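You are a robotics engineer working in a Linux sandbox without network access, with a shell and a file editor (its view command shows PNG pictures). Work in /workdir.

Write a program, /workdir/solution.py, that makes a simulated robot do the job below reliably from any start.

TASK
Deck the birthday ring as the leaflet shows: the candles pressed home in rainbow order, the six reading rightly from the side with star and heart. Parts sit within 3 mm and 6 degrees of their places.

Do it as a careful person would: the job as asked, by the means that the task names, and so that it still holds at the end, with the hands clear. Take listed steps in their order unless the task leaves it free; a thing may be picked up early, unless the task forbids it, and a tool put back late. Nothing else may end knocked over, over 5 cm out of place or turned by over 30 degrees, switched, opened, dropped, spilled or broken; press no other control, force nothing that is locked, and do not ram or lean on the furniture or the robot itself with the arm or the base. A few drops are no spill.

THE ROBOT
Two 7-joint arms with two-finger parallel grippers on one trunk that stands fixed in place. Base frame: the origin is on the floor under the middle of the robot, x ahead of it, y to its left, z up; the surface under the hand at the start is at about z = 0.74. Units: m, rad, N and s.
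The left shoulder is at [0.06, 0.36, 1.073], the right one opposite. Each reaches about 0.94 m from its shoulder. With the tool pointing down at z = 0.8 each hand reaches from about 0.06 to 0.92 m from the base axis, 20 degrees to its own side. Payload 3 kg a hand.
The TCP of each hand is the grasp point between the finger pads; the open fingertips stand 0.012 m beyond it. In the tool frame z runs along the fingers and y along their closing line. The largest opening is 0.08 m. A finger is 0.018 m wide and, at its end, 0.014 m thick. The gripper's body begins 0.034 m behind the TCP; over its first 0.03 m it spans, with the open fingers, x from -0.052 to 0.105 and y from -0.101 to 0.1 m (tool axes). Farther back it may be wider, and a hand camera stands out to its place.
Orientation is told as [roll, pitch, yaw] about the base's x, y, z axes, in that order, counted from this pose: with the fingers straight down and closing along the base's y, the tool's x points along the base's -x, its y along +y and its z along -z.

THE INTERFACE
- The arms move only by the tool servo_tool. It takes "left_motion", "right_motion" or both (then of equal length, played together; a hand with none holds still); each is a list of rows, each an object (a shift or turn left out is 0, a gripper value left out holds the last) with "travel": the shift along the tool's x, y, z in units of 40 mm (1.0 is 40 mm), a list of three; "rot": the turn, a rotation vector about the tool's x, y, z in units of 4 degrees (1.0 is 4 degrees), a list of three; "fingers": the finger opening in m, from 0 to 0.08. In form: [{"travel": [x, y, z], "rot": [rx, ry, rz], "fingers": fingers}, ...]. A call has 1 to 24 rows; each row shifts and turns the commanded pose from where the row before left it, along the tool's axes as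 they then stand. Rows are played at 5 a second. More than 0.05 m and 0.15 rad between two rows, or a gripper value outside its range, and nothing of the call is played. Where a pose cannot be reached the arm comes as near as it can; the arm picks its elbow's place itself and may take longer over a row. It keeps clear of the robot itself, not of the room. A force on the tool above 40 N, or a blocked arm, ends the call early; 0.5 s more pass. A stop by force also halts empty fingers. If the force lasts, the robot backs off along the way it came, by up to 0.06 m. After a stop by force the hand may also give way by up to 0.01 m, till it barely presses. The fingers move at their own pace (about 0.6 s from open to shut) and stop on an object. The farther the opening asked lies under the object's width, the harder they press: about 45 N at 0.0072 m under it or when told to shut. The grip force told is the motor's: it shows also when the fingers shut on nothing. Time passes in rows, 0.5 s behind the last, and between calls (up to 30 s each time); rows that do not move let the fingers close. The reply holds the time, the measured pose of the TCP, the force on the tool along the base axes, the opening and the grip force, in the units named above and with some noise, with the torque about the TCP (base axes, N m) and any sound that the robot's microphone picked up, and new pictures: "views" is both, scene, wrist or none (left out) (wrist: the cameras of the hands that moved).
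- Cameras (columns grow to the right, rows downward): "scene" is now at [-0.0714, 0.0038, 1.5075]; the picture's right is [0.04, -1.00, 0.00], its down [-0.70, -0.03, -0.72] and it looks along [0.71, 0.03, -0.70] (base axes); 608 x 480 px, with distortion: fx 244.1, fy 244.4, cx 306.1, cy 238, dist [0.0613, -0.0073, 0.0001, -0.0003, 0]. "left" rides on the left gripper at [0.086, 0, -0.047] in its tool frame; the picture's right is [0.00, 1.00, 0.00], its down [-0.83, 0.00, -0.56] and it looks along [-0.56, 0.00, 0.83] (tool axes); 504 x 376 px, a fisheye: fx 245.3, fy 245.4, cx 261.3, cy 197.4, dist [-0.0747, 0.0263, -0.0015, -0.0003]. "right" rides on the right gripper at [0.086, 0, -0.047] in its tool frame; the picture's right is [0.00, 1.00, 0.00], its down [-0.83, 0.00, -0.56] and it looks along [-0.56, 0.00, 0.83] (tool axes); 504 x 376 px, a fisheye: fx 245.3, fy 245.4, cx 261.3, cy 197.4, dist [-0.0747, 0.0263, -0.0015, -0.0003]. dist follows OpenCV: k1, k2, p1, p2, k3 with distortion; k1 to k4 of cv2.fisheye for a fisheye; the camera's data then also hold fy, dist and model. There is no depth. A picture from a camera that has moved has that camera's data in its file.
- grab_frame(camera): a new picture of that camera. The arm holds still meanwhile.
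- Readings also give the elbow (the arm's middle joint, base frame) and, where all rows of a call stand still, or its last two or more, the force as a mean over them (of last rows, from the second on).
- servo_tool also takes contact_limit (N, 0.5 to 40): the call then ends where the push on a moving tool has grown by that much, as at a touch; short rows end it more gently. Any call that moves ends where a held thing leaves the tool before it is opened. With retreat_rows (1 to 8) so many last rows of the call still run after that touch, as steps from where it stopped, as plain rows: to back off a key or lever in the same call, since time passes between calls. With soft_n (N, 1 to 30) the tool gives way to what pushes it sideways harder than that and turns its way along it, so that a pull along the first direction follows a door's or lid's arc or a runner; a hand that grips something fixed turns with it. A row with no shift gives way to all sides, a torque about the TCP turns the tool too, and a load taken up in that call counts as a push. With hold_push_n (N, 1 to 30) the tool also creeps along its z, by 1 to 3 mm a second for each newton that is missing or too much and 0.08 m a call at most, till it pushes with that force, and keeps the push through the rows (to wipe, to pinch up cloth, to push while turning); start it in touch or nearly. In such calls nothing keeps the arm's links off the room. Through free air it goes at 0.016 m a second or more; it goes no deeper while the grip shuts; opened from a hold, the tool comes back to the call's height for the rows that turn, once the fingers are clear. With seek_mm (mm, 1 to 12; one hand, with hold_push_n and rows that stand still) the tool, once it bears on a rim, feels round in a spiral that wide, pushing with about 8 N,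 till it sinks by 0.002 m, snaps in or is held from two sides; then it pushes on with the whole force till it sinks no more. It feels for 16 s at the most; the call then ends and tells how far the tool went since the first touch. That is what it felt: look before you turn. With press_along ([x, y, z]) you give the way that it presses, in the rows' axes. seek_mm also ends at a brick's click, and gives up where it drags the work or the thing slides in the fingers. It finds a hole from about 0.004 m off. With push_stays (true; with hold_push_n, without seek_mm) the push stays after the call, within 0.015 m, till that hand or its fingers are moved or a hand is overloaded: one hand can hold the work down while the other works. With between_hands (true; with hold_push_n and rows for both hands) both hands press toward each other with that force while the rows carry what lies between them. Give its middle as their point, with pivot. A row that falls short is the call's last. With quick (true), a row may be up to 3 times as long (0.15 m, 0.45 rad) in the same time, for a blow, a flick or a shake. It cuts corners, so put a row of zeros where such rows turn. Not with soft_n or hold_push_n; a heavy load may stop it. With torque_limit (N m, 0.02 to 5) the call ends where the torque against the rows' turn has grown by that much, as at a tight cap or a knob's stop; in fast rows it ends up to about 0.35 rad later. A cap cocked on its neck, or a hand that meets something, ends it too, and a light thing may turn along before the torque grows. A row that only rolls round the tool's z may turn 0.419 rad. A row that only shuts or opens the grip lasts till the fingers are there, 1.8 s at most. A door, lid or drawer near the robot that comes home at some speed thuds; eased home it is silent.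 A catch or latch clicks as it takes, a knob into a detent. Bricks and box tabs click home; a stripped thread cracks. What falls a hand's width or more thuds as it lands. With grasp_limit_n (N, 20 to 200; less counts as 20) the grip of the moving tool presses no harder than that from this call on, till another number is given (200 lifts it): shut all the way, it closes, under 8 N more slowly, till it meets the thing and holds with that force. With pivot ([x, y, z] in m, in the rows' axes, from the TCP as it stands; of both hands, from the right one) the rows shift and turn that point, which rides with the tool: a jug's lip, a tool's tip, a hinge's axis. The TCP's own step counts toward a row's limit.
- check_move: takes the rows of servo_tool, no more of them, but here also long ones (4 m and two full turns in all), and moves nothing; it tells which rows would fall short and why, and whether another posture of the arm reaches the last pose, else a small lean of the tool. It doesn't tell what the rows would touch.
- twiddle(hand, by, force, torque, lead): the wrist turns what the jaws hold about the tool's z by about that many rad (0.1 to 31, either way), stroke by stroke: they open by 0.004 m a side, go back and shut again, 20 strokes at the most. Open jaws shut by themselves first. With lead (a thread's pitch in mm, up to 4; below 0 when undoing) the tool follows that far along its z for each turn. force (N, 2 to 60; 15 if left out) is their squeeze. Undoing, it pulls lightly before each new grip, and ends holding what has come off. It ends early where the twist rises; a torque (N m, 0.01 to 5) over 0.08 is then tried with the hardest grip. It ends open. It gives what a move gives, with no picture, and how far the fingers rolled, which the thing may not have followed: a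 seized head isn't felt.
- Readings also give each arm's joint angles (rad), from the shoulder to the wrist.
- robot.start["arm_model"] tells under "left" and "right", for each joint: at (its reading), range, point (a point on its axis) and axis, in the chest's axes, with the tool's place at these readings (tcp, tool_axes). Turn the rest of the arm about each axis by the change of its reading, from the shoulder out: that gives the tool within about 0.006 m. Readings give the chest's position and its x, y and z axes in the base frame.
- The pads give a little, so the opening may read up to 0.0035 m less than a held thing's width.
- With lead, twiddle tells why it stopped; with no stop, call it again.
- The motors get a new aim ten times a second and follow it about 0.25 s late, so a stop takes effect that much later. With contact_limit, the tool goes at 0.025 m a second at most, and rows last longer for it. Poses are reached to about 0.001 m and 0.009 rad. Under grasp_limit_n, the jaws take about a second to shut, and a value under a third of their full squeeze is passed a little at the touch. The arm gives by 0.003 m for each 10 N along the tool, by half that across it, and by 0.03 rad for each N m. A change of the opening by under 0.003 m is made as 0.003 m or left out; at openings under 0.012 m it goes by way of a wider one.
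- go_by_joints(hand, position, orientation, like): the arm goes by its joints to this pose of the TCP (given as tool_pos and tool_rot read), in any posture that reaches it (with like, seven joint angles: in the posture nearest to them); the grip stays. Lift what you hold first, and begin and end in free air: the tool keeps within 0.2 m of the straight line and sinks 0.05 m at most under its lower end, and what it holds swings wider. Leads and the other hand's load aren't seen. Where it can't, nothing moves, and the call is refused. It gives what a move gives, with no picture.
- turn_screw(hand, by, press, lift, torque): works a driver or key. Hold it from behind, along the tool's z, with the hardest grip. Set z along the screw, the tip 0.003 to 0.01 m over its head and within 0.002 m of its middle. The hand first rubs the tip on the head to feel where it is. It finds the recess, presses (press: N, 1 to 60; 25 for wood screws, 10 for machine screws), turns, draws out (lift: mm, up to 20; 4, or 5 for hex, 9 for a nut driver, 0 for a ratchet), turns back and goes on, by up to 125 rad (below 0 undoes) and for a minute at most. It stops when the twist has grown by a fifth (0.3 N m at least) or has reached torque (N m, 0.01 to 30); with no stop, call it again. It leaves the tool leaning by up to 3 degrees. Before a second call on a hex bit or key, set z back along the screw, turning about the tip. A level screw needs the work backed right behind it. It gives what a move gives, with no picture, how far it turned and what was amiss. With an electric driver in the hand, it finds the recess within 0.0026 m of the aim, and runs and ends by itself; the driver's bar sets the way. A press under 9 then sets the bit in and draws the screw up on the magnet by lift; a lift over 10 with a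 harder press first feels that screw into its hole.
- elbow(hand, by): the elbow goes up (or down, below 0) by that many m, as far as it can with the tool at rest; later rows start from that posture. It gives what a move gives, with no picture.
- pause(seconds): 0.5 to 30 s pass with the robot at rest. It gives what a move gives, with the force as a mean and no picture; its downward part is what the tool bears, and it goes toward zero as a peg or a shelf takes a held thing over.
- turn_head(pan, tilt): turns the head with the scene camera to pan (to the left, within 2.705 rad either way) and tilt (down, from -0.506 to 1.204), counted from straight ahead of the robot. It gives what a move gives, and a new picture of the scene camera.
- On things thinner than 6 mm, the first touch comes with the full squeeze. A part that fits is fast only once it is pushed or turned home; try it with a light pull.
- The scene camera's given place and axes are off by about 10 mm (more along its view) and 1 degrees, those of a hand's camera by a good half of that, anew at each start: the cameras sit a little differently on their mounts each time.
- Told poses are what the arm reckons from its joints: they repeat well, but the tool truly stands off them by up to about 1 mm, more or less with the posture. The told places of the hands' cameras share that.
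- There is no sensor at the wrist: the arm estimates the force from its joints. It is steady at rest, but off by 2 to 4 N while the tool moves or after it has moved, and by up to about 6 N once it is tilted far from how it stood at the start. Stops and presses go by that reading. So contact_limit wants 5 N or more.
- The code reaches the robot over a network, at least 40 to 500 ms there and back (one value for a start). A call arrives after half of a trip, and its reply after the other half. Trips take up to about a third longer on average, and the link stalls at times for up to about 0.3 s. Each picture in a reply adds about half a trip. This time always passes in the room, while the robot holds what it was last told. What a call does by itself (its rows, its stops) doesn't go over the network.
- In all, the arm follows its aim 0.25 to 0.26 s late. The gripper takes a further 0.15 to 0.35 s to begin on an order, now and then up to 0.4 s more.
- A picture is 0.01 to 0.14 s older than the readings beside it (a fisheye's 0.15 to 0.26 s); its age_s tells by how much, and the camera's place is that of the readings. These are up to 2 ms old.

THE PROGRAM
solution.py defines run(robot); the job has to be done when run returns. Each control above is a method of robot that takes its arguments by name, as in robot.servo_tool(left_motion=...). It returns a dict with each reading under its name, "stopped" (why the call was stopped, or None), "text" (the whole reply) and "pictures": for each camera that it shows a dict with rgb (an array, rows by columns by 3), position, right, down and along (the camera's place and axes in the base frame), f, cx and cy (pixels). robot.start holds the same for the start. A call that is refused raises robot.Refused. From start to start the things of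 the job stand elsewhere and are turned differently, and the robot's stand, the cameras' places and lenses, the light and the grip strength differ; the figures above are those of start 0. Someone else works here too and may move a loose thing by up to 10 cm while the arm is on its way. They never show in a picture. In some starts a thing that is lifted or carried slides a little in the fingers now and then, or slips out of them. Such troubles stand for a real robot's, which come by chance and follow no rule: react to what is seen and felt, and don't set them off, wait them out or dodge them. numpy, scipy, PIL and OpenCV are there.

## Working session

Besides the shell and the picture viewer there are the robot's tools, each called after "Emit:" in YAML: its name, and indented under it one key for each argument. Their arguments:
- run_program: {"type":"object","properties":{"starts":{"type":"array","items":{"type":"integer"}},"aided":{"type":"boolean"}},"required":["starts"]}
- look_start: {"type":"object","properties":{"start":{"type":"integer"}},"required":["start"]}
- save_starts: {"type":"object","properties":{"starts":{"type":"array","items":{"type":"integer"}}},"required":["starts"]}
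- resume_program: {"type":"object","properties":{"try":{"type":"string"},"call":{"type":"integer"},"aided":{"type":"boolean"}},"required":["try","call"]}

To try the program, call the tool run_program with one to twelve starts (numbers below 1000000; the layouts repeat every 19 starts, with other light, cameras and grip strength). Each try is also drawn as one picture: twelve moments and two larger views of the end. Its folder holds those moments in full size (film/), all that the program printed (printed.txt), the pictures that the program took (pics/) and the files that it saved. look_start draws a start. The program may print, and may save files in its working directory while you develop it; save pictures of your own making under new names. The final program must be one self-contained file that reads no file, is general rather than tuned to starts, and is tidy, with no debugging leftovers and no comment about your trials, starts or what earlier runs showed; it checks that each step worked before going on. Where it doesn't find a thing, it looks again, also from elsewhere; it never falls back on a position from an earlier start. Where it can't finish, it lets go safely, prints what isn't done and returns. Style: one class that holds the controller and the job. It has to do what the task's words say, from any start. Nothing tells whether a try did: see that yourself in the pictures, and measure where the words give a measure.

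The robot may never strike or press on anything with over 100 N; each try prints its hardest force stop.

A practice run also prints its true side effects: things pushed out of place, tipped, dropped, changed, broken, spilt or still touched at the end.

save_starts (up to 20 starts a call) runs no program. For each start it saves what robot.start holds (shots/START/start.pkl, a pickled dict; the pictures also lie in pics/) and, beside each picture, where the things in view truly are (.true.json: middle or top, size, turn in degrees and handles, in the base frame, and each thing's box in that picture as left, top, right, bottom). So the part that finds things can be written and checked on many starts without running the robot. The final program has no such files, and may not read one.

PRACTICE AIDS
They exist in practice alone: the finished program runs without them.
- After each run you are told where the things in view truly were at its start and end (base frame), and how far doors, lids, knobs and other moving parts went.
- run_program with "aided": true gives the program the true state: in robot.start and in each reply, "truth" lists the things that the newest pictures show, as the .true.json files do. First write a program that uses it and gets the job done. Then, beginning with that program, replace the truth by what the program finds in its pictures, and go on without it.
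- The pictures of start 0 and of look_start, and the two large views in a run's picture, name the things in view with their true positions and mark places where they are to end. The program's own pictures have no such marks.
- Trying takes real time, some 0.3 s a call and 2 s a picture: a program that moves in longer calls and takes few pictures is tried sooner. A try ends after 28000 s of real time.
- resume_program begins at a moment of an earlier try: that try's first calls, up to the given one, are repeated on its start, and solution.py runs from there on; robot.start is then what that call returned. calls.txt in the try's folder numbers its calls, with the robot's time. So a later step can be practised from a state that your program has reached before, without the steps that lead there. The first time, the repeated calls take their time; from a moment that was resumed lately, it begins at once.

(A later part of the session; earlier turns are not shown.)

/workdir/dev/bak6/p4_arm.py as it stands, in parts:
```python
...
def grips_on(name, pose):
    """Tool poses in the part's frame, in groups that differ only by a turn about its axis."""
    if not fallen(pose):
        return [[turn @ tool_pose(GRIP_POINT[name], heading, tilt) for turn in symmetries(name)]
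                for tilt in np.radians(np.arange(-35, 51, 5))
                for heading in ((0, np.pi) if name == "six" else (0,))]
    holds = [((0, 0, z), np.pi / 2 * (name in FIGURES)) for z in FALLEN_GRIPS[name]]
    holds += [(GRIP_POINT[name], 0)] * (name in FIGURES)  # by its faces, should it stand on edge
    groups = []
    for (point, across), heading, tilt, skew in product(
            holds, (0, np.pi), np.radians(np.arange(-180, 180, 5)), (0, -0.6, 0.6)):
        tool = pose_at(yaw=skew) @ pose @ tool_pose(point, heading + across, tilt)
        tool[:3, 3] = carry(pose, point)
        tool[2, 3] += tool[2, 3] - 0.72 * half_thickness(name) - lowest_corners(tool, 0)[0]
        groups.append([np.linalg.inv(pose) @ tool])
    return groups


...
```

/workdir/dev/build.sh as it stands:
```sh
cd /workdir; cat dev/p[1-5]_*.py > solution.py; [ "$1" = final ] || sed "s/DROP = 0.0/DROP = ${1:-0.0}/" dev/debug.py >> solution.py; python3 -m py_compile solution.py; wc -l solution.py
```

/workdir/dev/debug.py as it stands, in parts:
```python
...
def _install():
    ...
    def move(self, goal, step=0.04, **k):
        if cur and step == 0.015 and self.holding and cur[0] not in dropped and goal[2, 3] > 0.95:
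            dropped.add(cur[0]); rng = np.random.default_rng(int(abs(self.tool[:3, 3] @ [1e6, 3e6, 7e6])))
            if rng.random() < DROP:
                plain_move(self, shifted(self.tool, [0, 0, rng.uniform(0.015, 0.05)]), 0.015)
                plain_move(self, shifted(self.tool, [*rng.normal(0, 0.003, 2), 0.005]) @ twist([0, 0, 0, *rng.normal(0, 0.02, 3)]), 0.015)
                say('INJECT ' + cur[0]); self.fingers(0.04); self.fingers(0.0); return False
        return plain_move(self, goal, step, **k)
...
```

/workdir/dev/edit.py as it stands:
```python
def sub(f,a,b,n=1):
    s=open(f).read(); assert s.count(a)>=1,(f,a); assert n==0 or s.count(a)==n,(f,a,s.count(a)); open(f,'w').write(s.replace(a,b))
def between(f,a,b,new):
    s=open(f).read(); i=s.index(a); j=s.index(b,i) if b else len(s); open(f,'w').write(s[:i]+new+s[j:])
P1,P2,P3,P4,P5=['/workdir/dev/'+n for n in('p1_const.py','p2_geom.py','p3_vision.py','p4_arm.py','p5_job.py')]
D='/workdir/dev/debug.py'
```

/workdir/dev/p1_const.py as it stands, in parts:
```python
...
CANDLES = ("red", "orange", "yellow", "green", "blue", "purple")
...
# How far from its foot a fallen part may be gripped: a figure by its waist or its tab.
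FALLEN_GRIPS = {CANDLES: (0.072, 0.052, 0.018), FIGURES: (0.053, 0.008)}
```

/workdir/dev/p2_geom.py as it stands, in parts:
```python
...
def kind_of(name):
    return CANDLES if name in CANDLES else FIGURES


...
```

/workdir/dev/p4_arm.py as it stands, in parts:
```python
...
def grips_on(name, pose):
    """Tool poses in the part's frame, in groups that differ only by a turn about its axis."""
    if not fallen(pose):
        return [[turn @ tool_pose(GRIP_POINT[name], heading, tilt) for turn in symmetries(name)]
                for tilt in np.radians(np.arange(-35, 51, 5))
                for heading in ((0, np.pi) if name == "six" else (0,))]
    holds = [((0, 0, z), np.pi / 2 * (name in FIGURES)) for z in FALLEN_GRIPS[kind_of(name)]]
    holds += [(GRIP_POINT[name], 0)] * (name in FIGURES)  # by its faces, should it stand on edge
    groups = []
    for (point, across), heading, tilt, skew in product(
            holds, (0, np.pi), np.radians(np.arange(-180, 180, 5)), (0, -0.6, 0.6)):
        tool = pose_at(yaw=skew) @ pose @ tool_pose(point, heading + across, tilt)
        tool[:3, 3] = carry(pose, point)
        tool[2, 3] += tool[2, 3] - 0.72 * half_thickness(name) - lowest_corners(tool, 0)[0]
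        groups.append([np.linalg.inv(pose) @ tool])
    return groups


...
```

```bash
cd /workdir && python3 dev/summ.py '036*' | sed 's/NOPLAN:/NP:/g' | cut -c1-420; grep -c UNWIND runs/036*/trace.txt; grep -c "out of reach" runs/036*/trace.txt
```

```text
036_start3 six:r0INJB! NP:six gre:r0INJB! NP:six NP:green yel:r1* NP:six NP:green blu:r0INJB! NP:six NP:green blu:r1>NoneB! NP:six NP:green blu:r1>NoneB! NP:six NP:green blu:r1* NP:six NP:green ora:r1* NP:six gre:r1>NoneB! NP:six gre:r1* NP:six pur:r0DROPB! NP:six pur:r1* NP:six red:r1* NP:six hea:l0DROPINJB! NP:six hea:l1 six:l1>NoneB! six:l0>None! six:l1>NoneB! six:l1>NoneB! six:l0>None! six:l1>NoneB! six:l0>None! 
036_start6 six:r0INJB! six:l0>None! six:l0>None! six:r1>NoneB! six:l0>None! six:l0>None! six:l0>NoneDROP! six:l0>None! six:l0>None! six:l1>NoneB! six:l0>None! six:l0>None! gre:r1* yel:r0INJB! yel:r1* blu:r1* ora:r1* pur:r1* red:r0INJB! red:r1* hea:r0INJB! hea:l1>NoneB! hea:l1>NoneB! hea:r1 sta:r1
036_start10 six:l0INJB! six:l0>None! six:l1>NoneB! six:l0>None! six:l1>NoneB! six:r1>NoneBB! six:r0>None! six:r1>NoneB! six:l1 gre:r1* yel:r1* blu:r1* ora:r0INJB! ora:r1>NoneB! ora:l1* pur:r1* red:r1* hea:l0INJB! hea:l2 sta:l0INJB! sta:l1LLL ?orange ?orange
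036_start12 six:r0INJB! six:l0>None! six:l0>None! six:l0>None! six:l0>None! six:l0>None! six:l0>None! six:l0>None! six:l1>NoneB! six:l0>None! six:r1>NoneB! six:r0>None! gre:r1* yel:r1* blu:r1* ora:r1* pur:r0INJB! pur:r1* red:r1* hea:l0INJB! hea:l0>None! hea:l0>None! hea:l0>None! hea:l0>None! NP:heart sta:l0INJB! NP:heart sta:r1>NoneB! NP:heart sta:l1 NP:heart ?green NP:heart
036_start14 six:l0INJB! six:l1>NoneB! six:l0>None! six:l0>None! six:l0>None! six:l0>None! six:l0>None! six:l1>NoneB! six:l0>None! six:r1>NoneB! six:l0>None! six:l0>None! gre:r1* yel:r1* blu:r1* ora:r1* pur:r1* red:r1* sta:l0DROPINJB! sta:l1 hea:l0INJB! hea:l1>None(slid3)B! hea:l1>NoneB! hea:l1
runs/036_start10/trace.txt:0
runs/036_start12/trace.txt:2
runs/036_start14/trace.txt:1
runs/036_start3/trace.txt:1
runs/036_start6/trace.txt:1
runs/036_start10/trace.txt:35
runs/036_start12/trace.txt:80
runs/036_start14/trace.txt:55
runs/036_start3/trace.txt:190
runs/036_start6/trace.txt:45
```

```bash
cd /workdir && cat > dev/pk.py <<'E'
import sys,re,glob
for f in sorted(glob.glob(f'/workdir/runs/{sys.argv[1]}/trace.txt')):
    T=open(f).read().split('TRANSFER ')[1:]; print(f.split('/')[-2]); n=0
    for t in T:
        if not re.match(sys.argv[2],t) or n>=int(sys.argv[3]): continue
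        n+=1; b=t.split('\ntransfer ')[0]; L=[l.strip() for l in b.split('\n')]
        g=[l for l in L if 'grasp_limit' in l]; mv=[l for l in L if l.startswith('~')]
        why=set(re.findall(r'row \d+: ([^\]]{5,28})',b)); w=re.findall(r'w(0\.\d+)',g[0])[0] if g else '-'
        sd=[l[9:] for l in L if l.startswith('SET_DOWN')]; after=re.findall(r'note \w+ \w* ?[\d.]+ (<[^>]*>)',t.split('\ntransfer ')[1]) if '\ntransfer ' in t else []
        print(' ',re.sub(r'plan\(|\)','',L[0])[:62],'w',w,'pick' if 'pick '+L[0].split()[0]+' -> True' in b else 'FAIL '+re.findall(r'<[^>]*>',mv[-3])[0],why or '','stop' if not g and 'stopped' in b else '',[s.split(' ',1)[1] for s in sd] or '','=>',after[-1:] )
E
python3 dev/pk.py '036_start1[24]' six 9 | cut -c1-250
```

```text
036_start12
  six right six 0.4 <-7.0 0.0 78.0 y-0.0 l5.0> w 0.0078 FAIL <620.5 156.9 891.3 y-36.8 l3.7>   ['<622.5 153.6 750.9 y-37.0 l0.4>'] => ['<506.0 256.7 744.0 y158.0 l90.0>']
  six left None 10.3 <-0.0 -12.7 53.0 y-90.0 l45.0> w 0.0128 FAIL <486.2 206.7 759.0 y68.5 l45.1>    => ['<457.3 290.0 744.1 y-165.9 l90.0>']
  six left None 9.9 <-0.0 -12.7 53.0 y-90.0 l45.0> w 0.0168 FAIL <470.4 239.7 758.0 y104.0 l44.7>    => ['<419.3 303.8 744.1 y-146.5 l90.0>']
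  six left None 9.3 <-0.0 -12.7 53.0 y-90.0 l45.0> w 0.0122 FAIL <448.3 259.1 756.6 y123.6 l44.8>    => ['<352.7 268.1 744.0 y-88.3 l90.0>']
  six left None 9.3 <0.0 -12.7 53.0 y-90.0 l45.0> w 0.0168 FAIL <406.0 269.8 757.7 y-177.9 l45.1>    => ['<333.0 234.0 744.1 y-69.3 l90.0>']
  six left None 9.3 <0.0 -12.7 53.0 y-90.0 l45.0> w 0.0168 FAIL <382.8 253.2 757.4 y-159.7 l45.1>    => ['<326.9 185.2 744.0 y-50.9 l90.0>']
  six left None 9.3 <0.0 -12.7 53.0 y-90.0 l45.0> w 0.0168 FAIL <368.9 219.4 757.9 y-140.9 l44.7>    => ['<331.0 143.4 744.0 y-34.8 l90.0>']
  six left None 9.4 <0.0 -12.7 53.0 y-90.0 l45.0> w 0.0167 FAIL <362.2 187.4 759.2 y-124.7 l45.1>    => ['<347.9 106.6 744.0 y-15.4 l90.0>']
  six left None 12.8 <0.0 -10.7 53.0 y-90.0 l80.0> w 0.0490 pick   ['<460.0 224.0 744.0 y-0.0 l90.0>'] => ['<461.3 224.3 744.1 y0.5 l90.0>']
036_start14
  six left six 0.4 <-7.0 0.0 78.0 y-0.0 l5.0> w 0.0078 FAIL <788.9 312.0 880.2 y36.0 l4.2>   ['<796.9 319.2 750.6 y33.3 l0.5>'] => ['<829.3 342.4 779.3 y-149.1 l102.0>']
  six left None 14.7 <-18.4 0.0 75.6 y-0.0 l60.0> w 0.0078 pick   ['<445.2 254.0 776.0 y-122.0 l101.2>'] => ['<448.2 286.8 744.0 y-126.9 l90.0>']
  six left None 9.2 <-0.0 -12.7 53.0 y-90.0 l45.0> w 0.0168 FAIL <490.8 254.2 757.4 y142.8 l44.9>    => ['<410.4 271.2 744.0 y-106.4 l90.0>']
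  six left None 9.1 <-0.0 -12.7 53.0 y-90.0 l45.0> w 0.0132 FAIL <461.1 256.3 759.5 y163.1 l44.7>    => ['<380.7 221.2 744.0 y-70.3 l90.0>']
  six left None 9.2 <0.0 -12.7 53.0 y-90.0 l45.0> w 0.0132 FAIL <431.1 239.9 760.7 y-160.7 l44.6>    => ['<387.5 167.2 744.0 y-33.2 l90.0>']
  six left None 9.3 <0.0 -12.7 53.0 y-90.0 l45.0> w 0.0000 FAIL <416.6 211.3 756.0 y-123.1 l45.1>    => ['<326.7 107.3 744.0 y-33.3 l90.0>']
  six left None 9.3 <0.0 -12.7 53.0 y-90.0 l45.0> w 0.0162 FAIL <356.2 152.1 758.2 y-123.8 l45.0>    => ['<344.2 69.7 744.0 y-17.5 l90.0>']
  six left None 12.5 <0.0 -9.1 53.0 y103.7 l90.0> w 0.0492 pick   ['<500.0 194.0 744.0 y-0.0 l90.0>'] => ['<501.6 194.6 744.0 y0.8 l90.0>']
  six left None 9.4 <0.0 -12.7 53.0 y-90.0 l45.0> w 0.0165 FAIL <501.2 247.7 757.8 y-89.6 l45.2>    => ['<535.2 172.2 744.0 y18.0 l90.0>']
```

```bash
cd /workdir && python3 dev/pk.py '036_start12' heart 5 | cut -c1-250; python3 dev/pk.py '036_start3' star 6 | cut -c1-250;  grep -h "out of reach" runs/036*/trace.txt | sed 's/.*(row [0-9]*: //' | cut -c1-60 | sort | uniq -c | sort -rn; python3 - <<'E'
exec(open('/workdir/dev/edit.py').read())
between(P1,'FALLEN_GRIPS =',None,'''FALLEN_GRIPS = {**dict.fromkeys(CANDLES, (0.072, 0.052, 0.018)), "six": (0.046, 0.008),
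                "star": (0.052, 0.008), "heart": (0.051, 0.008)}


''')
sub(P4,'FALLEN_GRIPS[kind_of(name)]','FALLEN_GRIPS[name]')
sub(P4,'np.arange(-180, 180, 5)','np.arange(-180, 180, 6)')
E
timeout 570 python3 dev/falltest.py 19 2 -v | cut -c1-100
```

```text
036_start12
  heart left heart 0.0 <0.0 0.0 55.0 y-0.0 l0.0> w 0.0080 FAIL <645.3 201.5 867.2 y143.1 l0.7>   ['<653.9 195.7 751.3 y143.5 l0.5>'] => ['<653.5 254.7 744.0 y-96.3 l90.0>']
  heart left None 13.1 <-0.0 -9.1 53.0 y0.0 l90.0> w - FAIL <706.2 249.1 876.0 y-152.0 l0.2>    => ['<653.3 254.9 744.0 y-96.2 l90.0>']
  heart left None 13.1 <-0.0 -9.1 53.0 y-0.0 l90.0> w - FAIL <706.0 248.7 876.0 y-151.6 l0.2>    => ['<653.2 254.9 744.0 y-96.4 l90.0>']
  heart left None 13.1 <-0.0 -9.1 53.0 y0.0 l90.0> w - FAIL <705.2 249.2 876.1 y-152.1 l0.3>    => ['<653.3 254.8 744.0 y-96.1 l90.0>']
  heart left None 13.1 <0.0 -9.1 53.0 y0.0 l90.0> w 0.0282 FAIL <706.3 249.9 753.0 y-151.8 l0.4>    => ['<648.4 257.8 744.0 y-116.9 l90.0>']
036_start3
  star left star 0.2 <0.0 0.0 56.0 y-0.0 l0.0> w 0.0081 FAIL <523.8 195.6 852.1 y156.0 l2.8>   ['<523.7 201.0 751.2 y155.5 l4.0>'] => ['<398.9 95.9 744.0 y-179.2 l90.0>']
  star left None 15.1 <-0.0 11.8 53.0 y32.8 l106.4> w 0.0311 pick   ['<324.0 320.0 744.0 y90.0 l90.0>', '<399.2 96.1 744.0 y-179.0 l90.0>'] => ['<398.7 99.3 744.0 y-173.8 l90.0>']
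  star left None 15.3 <-0.0 10.7 53.0 y17.3 l98.2> w 0.0307 FAIL <393.0 152.6 755.8 y-118.2 l9.9>    => ['<391.8 95.7 744.0 y-173.2 l90.0>']
  star left None 15.4 <-0.0 10.7 53.0 y-162.7 l98.2> w 0.0311 pick   ['<307.5 127.5 744.0 y135.0 l90.0>'] => ['<298.1 130.3 744.0 y-44.3 l90.0>']
  star left None 10.3 <-0.0 -12.7 53.0 y-90.0 l45.0> w 0.0496 pick   ['<410.0 -250.0 740.0 y180.0 l0.0>'] => ['<410.0 -250.6 740.1 y-0.6 l0.1>']
  star right star 0.1 <0.0 0.0 56.0 y180.0 l5.0> w 0.0081 pick    => ['<316.4 323.9 744.0 y-93.4 l90.0>']
    326 joint 2, 4 at its end (1 is at the shoulder)']
     45 the arm would meet the robot's body"]
     29 joint 4 at its end (1 is at the shoulder)']
      5 joint 6 at its end (1 is at the shoulder)']
0 six [0.65 0.47] r0.15 >l:rest(13.5) >r:hole(10.5) >l:six(0.6) 16s
1 star [0.54 0.33] r0.18 >l:hole(8.9) >r:star(0.1) 5s
2 star [0.47 0.37] r0.15 >l:hole(9.0) >r:star(0.1) 5s
3 star [0.4  0.09] r0.17 >l:rest(13.1) >l:hole(9.2) >r:star(0.1) 6s
4 red [ 0.74 -0.47] r0.12 >r:rest(8.6) >l:red(5.4) 13s
5 star [0.82 0.26] r0.14 >l:rest(14.1)s >l:hole(9.4) >l:star(0.6) 13s
6 blue [ 0.41 -0.35] r0.12 >r:rest(9.4) >l:blue(6.1) 13s
7 orange [ 0.8  -0.53] r0.14 >r:rest(8.5) >l:orange(5.3) 13s
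8 orange [ 0.74 -0.03] r0.15 NONE 2s
9 heart [0.68 0.3 ] r0.17 >l:rest(12.1) >l:hole(9.0) >r:heart(0.0) 8s
10 orange [ 0.57 -0.27] r0.10 >r:orange(5.9) 6s
11 heart [0.63 0.54] r0.12 >l:hole(9.6) >l:heart(0.3) 5s
12 six [0.77 0.05] r0.18 >l:rest(14.0) >l:hole(10.4) >l:six(0.5) 8s
13 six [0.63 0.41] r0.12 >l:rest(13.5) >l:hole(10.4) >l:six(0.6) 13s
14 heart [0.61 0.24] r0.20 >l:hole(9.0) >l:heart(0.0) 5s
15 heart [0.82 0.36] r0.09 >l:rest(13.0) >l:hole(9.0) >r:heart(0.1) 13s
16 star [0.51 0.15] r0.18 >l:rest(13.5)s >r:hole(9.2) >l:star(0.2) 12s
17 star [0.48 0.1 ] r0.19 >l:rest(12.0) >l:hole(9.0) >l:star(0.1) 10s
18 star [0.56 0.3 ] r0.15 >l:rest(12.3) >l:hole(9.2) >l:star(0.1) 12s
Counter({('fig', True): 14, ('can', True): 4, ('can', False): 1}) 181.1267659664154
```

```bash
cd /workdir && sh dev/build.sh 0.5 && sed -i "s/if rng.random() < DROP:/if rng.random() < (0.9 if cur[0] in FIGURES else 0.15):/" solution.py
```

```text
1637 solution.py
```

Emit:
run_program:
  starts: [6,12,3,14]
  aided: true

```text
start 6: the program ran to its end; ended at 696 s after 323 calls; force stops 0; side effects: none; picture: runs/037_start6/film.png
truly, at the start (base frame, m): birthday ring middle [0.637, -0.118, 0.753], turned 90.0 degrees; number six middle [0.556, 0.172, 0.801], turned 2.0 degrees; wooden star middle [0.558, 0.122, 0.785], turned 2.0 degrees; wooden heart middle [0.555, 0.222, 0.783], turned 2.0 degrees; birthday candle middle [0.577, -0.359, 0.797], turned -62.0 degrees; birthday candle middle [0.547, -0.431, 0.797], turned -62.0 degrees; birthday candle middle [0.501, -0.342, 0.797], turned -62.0 degrees; birthday candle middle [0.6, -0.403, 0.797], turned -62.0 degrees; birthday candle middle [0.524, -0.387, 0.797], turned -62.0 degrees; birthday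 candle middle [0.554, -0.315, 0.797], turned -62.0 degrees; candle block middle [0.551, -0.373, 0.754], turned -62.0 degrees; figure holder middle [0.556, 0.172, 0.753], turned -88.0 degrees; leaflet middle [0.911, 0.024, 0.873], turned -94.0 degrees
truly, at the end (base frame, m): birthday ring middle [0.637, -0.118, 0.753], turned 90.0 degrees; number six middle [0.537, -0.116, 0.801], turned 90.0 degrees; wooden star middle [0.73, -0.153, 0.785], turned 90.0 degrees; wooden heart middle [0.731, -0.084, 0.783], turned -90.0 degrees; birthday candle middle [0.686, -0.205, 0.798], turned 12.0 degrees; birthday candle middle [0.619, -0.216, 0.798], turned -16.0 degrees; birthday candle middle [0.56, -0.181, 0.798], turned 14.0 degrees; birthday candle middle [0.561, -0.053, 0.798], turned -32.0 degrees; birthday candle middle [0.62, -0.019, 0.798], turned -47.0 degrees; birthday candle middle [0.688, -0.031, 0.798], turned -47.0 degrees; card game middle [0.34, 0.8, 0.749], turned 4.0 degrees; candle block middle [0.551, -0.373, 0.754], turned -62.0 degrees; raisin box middle [0.48, 0.82, 0.749], turned -10.0 degrees
! transfer six t97
! transfer heart t421
! transfer heart t504
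! transfer star t605
The ring is decked.
cpu 29 s

start 12: the program ran to its end; ended at 1346 s after 623 calls; force stops 0; side effects: none; picture: runs/037_start12/film.png
truly, at the start (base frame, m): birthday ring middle [0.579, -0.106, 0.753], turned 169.0 degrees; number six middle [0.624, 0.153, 0.801], turned -36.0 degrees; wooden star middle [0.595, 0.113, 0.785], turned -36.0 degrees; wooden heart middle [0.654, 0.194, 0.783], turned -36.0 degrees; birthday candle middle [0.736, -0.358, 0.797], turned -97.0 degrees; birthday candle middle [0.67, -0.4, 0.797], turned -97.0 degrees; birthday candle middle [0.683, -0.3, 0.797], turned -97.0 degrees; birthday candle middle [0.73, -0.407, 0.797], turned -97.0 degrees; birthday candle middle [0.677, -0.35, 0.797], turned -97.0 degrees; birthday candle middle [0.742, -0.308, 0.797], turned -97.0 degrees; figure holder middle [0.624, 0.153, 0.753], turned -126.0 degrees; candle block middle [0.706, -0.354, 0.754], turned -97.0 degrees
truly, at the end (base frame, m): birthday ring middle [0.578, -0.107, 0.753], turned 169.0 degrees; number six middle [0.558, -0.205, 0.801], turned 169.0 degrees; wooden star middle [0.629, -0.021, 0.785], turned -11.0 degrees; wooden heart middle [0.562, -0.008, 0.783], turned 169.0 degrees; birthday candle middle [0.672, -0.074, 0.798], turned -53.0 degrees; birthday candle middle [0.671, -0.143, 0.798], turned 10.0 degrees; birthday candle middle [0.626, -0.194, 0.798], turned -57.0 degrees; birthday candle middle [0.5, -0.17, 0.798], turned -157.0 degrees; birthday candle middle [0.478, -0.105, 0.798], turned 28.0 degrees; birthday candle middle [0.502, -0.041, 0.798], turned -139.0 degrees
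! transfer six t94
! transfer six t151
! transfer six t207
! transfer six t263
! transfer six t317
! transfer six t369
! transfer six t444
! transfer green t563
! transfer yellow t649
! transfer blue t714
! transfer red t939
! transfer red t1004
! transfer red t1059
! transfer heart t1167
! transfer heart t1234
! transfer star t1273
The ring is decked.
cpu 110 s

start 3: the program ran to its end; ended at 1065 s after 532 calls; force stops 0; side effects: none; picture: runs/037_start3/film.png
truly, at the start (base frame, m): birthday ring middle [0.551, -0.005, 0.753], turned 92.0 degrees; number six middle [0.547, 0.25, 0.801], turned -24.0 degrees; wooden star middle [0.527, 0.204, 0.785], turned -24.0 degrees; wooden heart middle [0.566, 0.296, 0.783], turned -24.0 degrees; birthday candle middle [0.636, -0.327, 0.797], turned -111.0 degrees; birthday candle middle [0.561, -0.351, 0.797], turned -111.0 degrees; birthday candle middle [0.598, -0.258, 0.797], turned -111.0 degrees; birthday candle middle [0.617, -0.373, 0.797], turned -111.0 degrees; birthday candle middle [0.58, -0.305, 0.797], turned -111.0 degrees; birthday candle middle [0.654, -0.28, 0.797], turned -111.0 degrees; figure holder middle [0.547, 0.25, 0.753], turned -114.0 degrees; candle block middle [0.608, -0.316, 0.754], turned -111.0 degrees; leaflet middle [0.859, -0.056, 0.873], turned -87.0 degrees
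truly, at the end (base frame, m): birthday ring middle [0.55, -0.007, 0.753], turned 92.0 degrees; number six middle [0.45, -0.011, 0.801], turned 92.0 degrees; wooden star middle [0.646, -0.038, 0.785], turned 92.0 degrees; wooden heart middle [0.643, 0.031, 0.783], turned -88.0 degrees; birthday candle middle [0.604, -0.092, 0.798], turned -35.0 degrees; birthday candle middle [0.537, -0.106, 0.798], turned -80.0 degrees; birthday candle middle [0.476, -0.074, 0.798], turned -94.0 degrees; birthday candle middle [0.471, 0.054, 0.798], turned -109.0 degrees; birthday candle middle [0.529, 0.091, 0.798], turned -125.0 degrees; birthday candle middle [0.597, 0.082, 0.798], turned -3.0 degrees; card game middle [0.34, 0.85, 0.749], turned 4.0 degrees
! transfer six t90
! transfer purple t308
! transfer heart t505
! transfer six t573
! transfer heart t684
! transfer heart t753
! transfer star t859
! transfer star t915
! transfer star t981
The ring is decked.
cpu 105 s

start 14: the program ran to its end; ended at 1272 s after 491 calls; force stops 0; side effects: none; picture: runs/037_start14/film.png
truly, at the start (base frame, m): birthday ring middle [0.648, 0.018, 0.753], turned 159.0 degrees; number six middle [0.797, 0.318, 0.801], turned 35.0 degrees; wooden star middle [0.826, 0.277, 0.785], turned 35.0 degrees; wooden heart middle [0.769, 0.359, 0.783], turned 35.0 degrees; birthday candle middle [0.733, -0.266, 0.797], turned -96.0 degrees; birthday candle middle [0.668, -0.31, 0.797], turned -96.0 degrees; birthday candle middle [0.678, -0.21, 0.797], turned -96.0 degrees; birthday candle middle [0.728, -0.316, 0.797], turned -96.0 degrees; birthday candle middle [0.673, -0.26, 0.797], turned -96.0 degrees; birthday candle middle [0.738, -0.216, 0.797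], turned -96.0 degrees; candle block middle [0.703, -0.263, 0.754], turned -96.0 degrees; card game middle [0.44, 0.9, 0.749], turned 4.0 degrees; raisin box middle [0.58, 0.92, 0.749], turned -10.0 degrees
truly, at the end (base frame, m): birthday ring middle [0.648, 0.018, 0.753], turned 159.0 degrees; number six middle [0.612, -0.076, 0.801], turned 159.0 degrees; wooden star middle [0.955, 0.434, 0.744], turned 125.0 degrees; wooden heart middle [0.65, 0.117, 0.783], turned 159.0 degrees; birthday candle middle [0.747, 0.033, 0.798], turned -72.0 degrees; birthday candle middle [0.734, -0.034, 0.798], turned 2.0 degrees; birthday candle middle [0.681, -0.077, 0.798], turned -72.0 degrees; birthday candle middle [0.561, -0.031, 0.798], turned -131.0 degrees; birthday candle middle [0.55, 0.037, 0.798], turned -87.0 degrees; birthday candle middle [0.586, 0.095, 0.798], turned -117.0 degrees
! transfer six t94
! transfer green t230
! transfer star t525
! transfer star t580
! transfer star t645
! transfer star t709
! transfer star t773
! transfer star t836
! transfer star t898
! transfer star t968
! transfer star t1036
! transfer heart t1081
Not at its place: star.
cpu 90 s
```

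```bash
cd /workdir && python3 dev/summ.py '037*' | sed 's/NOPLAN:/NP:/g' | cut -c1-420
```

```text
037_start3 six:r0INJB! NP:six gre:r1* NP:six yel:r1* NP:six blu:r1* NP:six ora:r1* NP:six pur:r0INJB! NP:six ?purple pur:l8(slid4)* NP:six red:r1* NP:six hea:l0INJB! six:l1>NoneB! six:l1 hea:r1>NoneB! hea:r1>NoneB! hea:r1L sta:l0INJTHUDB! sta:l1>NoneB! sta:l1>NoneB! sta:r1
037_start6 six:r0INJB! six:r1 gre:r1* yel:r1* blu:r1* ora:r1* pur:r1* red:r1* hea:r0INJB! hea:l1>NoneB! hea:r1 sta:r0INJB! sta:r1
037_start12 six:r0INJB! six:r0! six:r0! six:r0! six:l0! six:r0! six:l1>NoneB! six:l1 gre:r0INJB! gre:r1* yel:r0INJB! yel:r1* blu:r0INJB! ?blue blu:r8* ora:r1* pur:r1* red:r0INJB! red:r1>NoneB! red:l0! ?red red:l2* hea:l0INJB! ?heart hea:l1! sta:l0INJB! sta:l1
037_start14 six:l0INJB! six:l1 gre:r1INJ(slid26)B! gre:r1* yel:r1* blu:r1* ora:r1* pur:r1* red:r1* sta:l0INJB! sta:l0>None! sta:l0>None! sta:l0>None! sta:l0>None! sta:l0>None! sta:l0>None! sta:l0>None! sta:l0>None! NP:star hea:l0! NP:star hea:l1 NP:star
```

```bash
cd /workdir && mkdir -p dev/bak7 && cp dev/p[1-5]_*.py dev/debug.py dev/bak7/; python3 dev/pk.py '037_start12' six 8 | cut -c1-230; python3 dev/pk.py '037_start14' star 9 | cut -c1-230; n=$(grep -n "TRANSFER six" runs/037_start12/trace.txt | sed -n 2p | cut -d: -f1); sed -n "$((n-3)),$((n+16))p" runs/037_start12/trace.txt | sed "s/F\[[^]]*, \([^],]*\)\]/Fz\1/" | cut -c1-150
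```

```text
037_start12
  six right six 0.4 <-7.0 0.0 78.0 y-0.0 l5.0> w 0.0078 FAIL <618.5 158.7 889.9 y-38.7 l6.4>   ['<623.5 153.9 751.0 y-35.9 l0.2>'] => ['<624.9 155.3 760.8 y-34.8 l24.4>']
  six right six 2.3 <-7.6 6.4 92.2 y-0.0 l12.0> w - FAIL <602.6 131.4 864.3 y-39.7 l26.4>  stop  => ['<624.4 155.6 761.4 y-35.0 l24.8>']
  six right six 3.2 <-7.8 6.5 92.1 y-0.0 l12.0> w - FAIL <603.1 131.0 864.1 y-39.3 l26.5>  stop  => ['<624.3 155.5 761.5 y-34.9 l25.6>']
  six right six 2.3 <-7.9 6.7 92.2 y-0.0 l6.0> w - FAIL <602.0 129.2 864.1 y-32.2 l27.3>  stop  => ['<623.8 154.3 760.3 y-35.2 l25.1>']
  six left six 3.3 <-7.9 6.9 92.8 y-0.0 l12.0> w - FAIL <602.3 128.5 864.0 y-28.7 l29.8>  stop  => ['<624.8 155.7 761.6 y-34.3 l26.7>']
  six right six 3.7 <-8.0 7.4 92.8 y-0.0 l12.0> w - FAIL <603.0 128.8 864.9 y-29.3 l30.3>  stop  => ['<624.8 154.5 759.0 y-35.2 l26.5>']
  six left None 6.0 <-0.8 5.1 56.4 y90.0 l36.0> w 0.0490 pick   ['<460.0 280.0 740.0 y0.0 l0.0>'] => ['<458.6 277.6 740.4 y-1.4 l0.2>']
  six left six 0.5 <-7.0 0.0 78.0 y180.0 l0.0> w 0.0080 pick    => []
037_start14
  star left star 6.2 <0.0 0.0 56.0 y180.0 l40.0> w 0.0081 FAIL <828.2 276.4 871.3 y-145.7 l41.3>   ['<825.0 276.9 751.0 y33.8 l0.1>'] => ['<980.7 458.2 744.0 y-55.8 l90.0>']
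  star left None 20.5 <-0.0 12.7 52.0 y57.9 l56.5> w - FAIL <936.9 428.9 766.8 y-0.2 l41.9>  stop  => ['<980.6 458.1 744.0 y123.9 l90.0>']
  star left None 21.5 <-0.0 -12.7 52.0 y-122.1 l56.5> w - FAIL <939.2 428.8 770.5 y-0.7 l42.9>    => ['<980.5 458.4 744.0 y-56.0 l90.0>']
  star left None 22.5 <0.0 12.7 52.0 y57.9 l56.5> w - FAIL <933.9 427.6 782.7 y-0.2 l43.0>  stop  => ['<980.6 458.3 744.0 y-56.0 l90.0>']
  star left None 23.5 <0.0 12.7 52.0 y57.9 l56.5> w - FAIL <936.1 426.9 782.0 y-0.2 l43.1>  stop  => ['<980.7 458.2 744.0 y-56.0 l90.0>']
  star left None 24.5 <0.0 12.7 52.0 y57.9 l56.5> w - FAIL <941.5 427.7 772.5 y0.3 l42.8>  stop  => ['<980.7 458.3 744.0 y-55.8 l90.0>']
  star left None 25.4 <0.0 12.7 52.0 y57.9 l56.5> w - FAIL <938.8 432.0 766.3 y-0.1 l42.9>    => ['<980.4 458.3 744.0 y124.0 l90.0>']
  star left None 26.5 <-0.0 -12.7 52.0 y-122.1 l56.5> w - FAIL <939.8 430.3 761.7 y-0.6 l42.7>  stop  => ['<980.5 458.1 744.0 y-56.2 l90.0>']
  star left None 27.6 <0.0 12.7 52.0 y57.9 l56.5> w 0.0297 FAIL <936.7 429.0 757.9 y-0.2 l41.9>    => ['<984.6 454.8 744.0 y-54.7 l90.0>']
 note six loose 1.30 <624.9 155.3 760.8 y-34.8 l24.4> axis [-0.209, -0.356, 0.911]
find  -> True
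plan six -> plan(right six 2.3 <-7.6 6.4 92.2 y-0.0 l12.0>)
TRANSFER six plan(right six 2.3 <-7.6 6.4 92.2 y-0.0 l12.0>)
 PICK six plan(right six 2.3 <-7.6 6.4 92.2 y-0.0 l12.0>)
  ~13 l <359.2 559.8 1059.5 y-162.9 l0.3> Fz0.5 w0.0801 t136   
  ~30 r <601.9 130.8 888.7 y-39.6 l26.3> Fz1.0 w0.0320 t144   
  ~1 r <601.8 130.8 888.8 y-39.6 l26.1> Fz0.3 w0.0320 t145 pic20  
    fit six <624.9 155.6 761.3 y-34.5 l24.7> met 0.63
    fit six <642.7 181.6 771.0 y-31.4 l90.0> met 0.05
  note six  1.26 <624.9 155.6 761.3 y-34.5 l24.7> axis [-0.21, -0.362, 0.908]
  ~1 r <602.8 131.0 889.0 y-39.7 l26.4> Fz-0.2 w0.0320 t146   
  ~9 r <602.6 131.4 864.3 y-39.7 l26.4> Fz1.3 w0.0320 t149 {'contact_limit': 8} stopped in row 8 (right hand): the force on the tool changed by as muc
  ~3 r <602.6 131.4 864.4 y-39.7 l26.4> Fz1.3 w0.0320 t150   
  ~2 r <602.7 130.9 888.7 y-39.7 l26.4> Fz-0.5 w0.0320 t151   
 pick six -> False
transfer six -> False
FIND [six] [[0.625, 0.156, 0.761],[0.603, 0.131, 0.889]]
 ~30 r <360.8 -560.5 1060.4 y162.8 l0.1> Fz-0.6 w0.0801 t159   
 ~13 l <587.2 142.6 960.5 y-160.0 l0.0> Fz0.1 w0.0801 t163   
```

```bash
cd /workdir; ls; ls dev; cat dev/build.sh; wc -l dev/p*.py; cat dev/p1_const.py
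```

```text
__pycache__
dev
pics
runs
shots
solution.py
start0
v
bak1
bak2
bak3
bak4
bak5
bak6
bak7
base.py
build.sh
cam.py
check.py
colours.py
debug.py
edit.py
exp1.py
exp2.py
falltest.py
layouts.py
lib.py
p1_const.py
p2_geom.py
p3_vision.py
p4_arm.py
p5_job.py
pk.py
plantest.py
ringfit.py
show.py
summ.py
tr.sh
why.py
worlds.pkl
cd /workdir; cat dev/p[1-5]_*.py > solution.py; [ "$1" = final ] || sed "s/DROP = 0.0/DROP = ${1:-0.0}/" dev/debug.py >> solution.py; python3 -m py_compile solution.py; wc -l solution.py
   74 dev/p1_const.py
  185 dev/p2_geom.py
  437 dev/p3_vision.py
  259 dev/p4_arm.py
  579 dev/p5_job.py
   10 dev/pk.py
   23 dev/plantest.py
 1567 total
"""Decks the birthday ring: six, candles, heart and star, in the leaflet's order.

Poses are 4 x 4 matrices in the base frame, lengths are in metres. A part's frame lies at
the middle of its foot, with z up along it and x across a figure's face. The ring's frame
lies at the middle of its top, with y toward the six.
"""
from contextlib import suppress
from itertools import product
from types import SimpleNamespace

import cv2
import numpy as np
from scipy.ndimage import gaussian_filter1d
from scipy.spatial.transform import Rotation

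HANDS = ("left", "right")
CANDLES = ("red", "orange", "yellow", "green", "blue", "purple")
FIGURES = ("six", "star", "heart")
STEPS = (("six",), ("green", "yellow"), ("blue", "orange"), ("purple", "red"), ("heart", "star"))
# Each part's place, as its angle round the ring in degrees.
PLACES = {"six": 90, "green": 50, "yellow": 130, "blue": 10, "orange": 170,
          "purple": 330, "red": 210, "heart": 290, "star": 250}

TABLE = 0.74
RING_TOP = TABLE + 0.026
FOOT = TABLE + 0.010  # height of a part's foot, in the ring as in its stand
RING_OUTER, RING_INNER, RING_PLACES, BRASS = 0.126, 0.074, 0.100, 0.0168
WORK_AREA = np.array([(0.2, -0.65), (1.1, 0.65)])
SLOT = (0.0105, 0.0043)  # half length and half width
STANDS = {CANDLES: (0.075, 0.055, 0.028), FIGURES: (0.08, 0.045, 0.026)}  # the same, and height
LEAFLET = (0.21, 0.14, 0.265)  # half width, backward lean and height of the standing sheet
LEAFLET_PROP = 0.193  # how far behind its lower edge the prop stands

# Chroma (red against blue, green against both) of each material, in light and in shade.
CHROMA = {
    "red": [(0.43, -0.26), (0.52, -0.28)], "orange": [(0.44, -0.02), (0.53, -0.07)],
    "yellow": [(0.31, 0.17), (0.42, 0.14)], "green": [(0.0, 0.30), (0.07, 0.28)],
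    "blue": [(-0.41, -0.07), (-0.30, -0.06)], "purple": [(-0.16, -0.20), (-0.04, -0.17)],
    "six": [(-0.33, 0.14), (-0.21, 0.15)], "heart": [(0.11, -0.16), (0.20, -0.19)],
    "wood": [(0.19, 0.02), (0.27, 0.02)], "cloth": [(-0.08, 0.02), (-0.15, -0.01)],
    "grey": [(0.01, 0.0)],
}
CHROMA_BINS = 128

SHOULDERS = {"left": np.array([0.06, 0.36, 1.073]), "right": np.array([0.06, -0.36, 1.073])}
SIDE = {"left": 1, "right": -1}
FLANGE, WRIST_OFFSET = 0.207, 0.088  # from the TCP back to the last joint, and on to the wrist
CAMERA = (0.086, 0, -0.047)  # in the tool's frame
STRETCH = 0.712  # farthest use of the wrist from the shoulder
SPIN_MIDDLE, SPIN_RANGE = -0.785, 2.6  # usable travel of the last joint
OTHER_ARM = 0.44  # least distance of the last joint from the other arm's shoulder
WOUND = 2.5  # angle of the first joint from which it is near its stop
EASY_POSTURE = (0.3, 0.2, 0.0, 2.0, 0.0, 1.0)  # of all joints but the last
MAX_LEAN = np.radians(62)  # of the tool
ARM_STIFFNESS = 1800  # N/m
FINGERS_DOWN = np.diag([-1.0, 1.0, -1.0, 1.0])
TRAVEL_HEIGHT = 0.96  # of the TCP, so that a held part clears the standing ones
SWING_HEIGHT = 1.18  # the same for a move by the joints, which must clear the leaflet too
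ABOVE_PARTS = TABLE + 0.124
RELAY_COST = 3.0  # of setting a part down on its way home, to change hands or grips
EDGE_COST = 6.0  # of bringing a figure into a slot by its edges, which hold it less surely
MAX_TRIES = 12  # transfers of one part
HOVER = 0.021  # of a part over its seat, from where it is lowered with care
# Where to try next when a part meets a rim: toward the hand's camera and across, in mm.
NUDGES = ((0, 0), (0, 0), (1.5, 0), (-1.5, 0), (0, 1.2), (0, -1.2), (3, 0), (-3, 0),
          (2, 1.6), (-2, -1.6), (2, -1.6), (-2, 1.6), (4.5, 0), (-4.5, 0))
# Where a part is gripped: on solid wood or wax, since the pads can catch in an opening.
GRIP_POINT = {**dict.fromkeys(CANDLES, (0, 0, 0.072)), "six": (-0.007, 0, 0.078),
              "star": (0, 0, 0.056), "heart": (0, 0, 0.055)}
# How far from its foot a fallen part may be gripped: a figure by its waist or its tab.
FALLEN_GRIPS = {**dict.fromkeys(CANDLES, (0.072, 0.052, 0.018)), "six": (0.046, 0.008),
                "star": (0.052, 0.008), "heart": (0.051, 0.008)}
```

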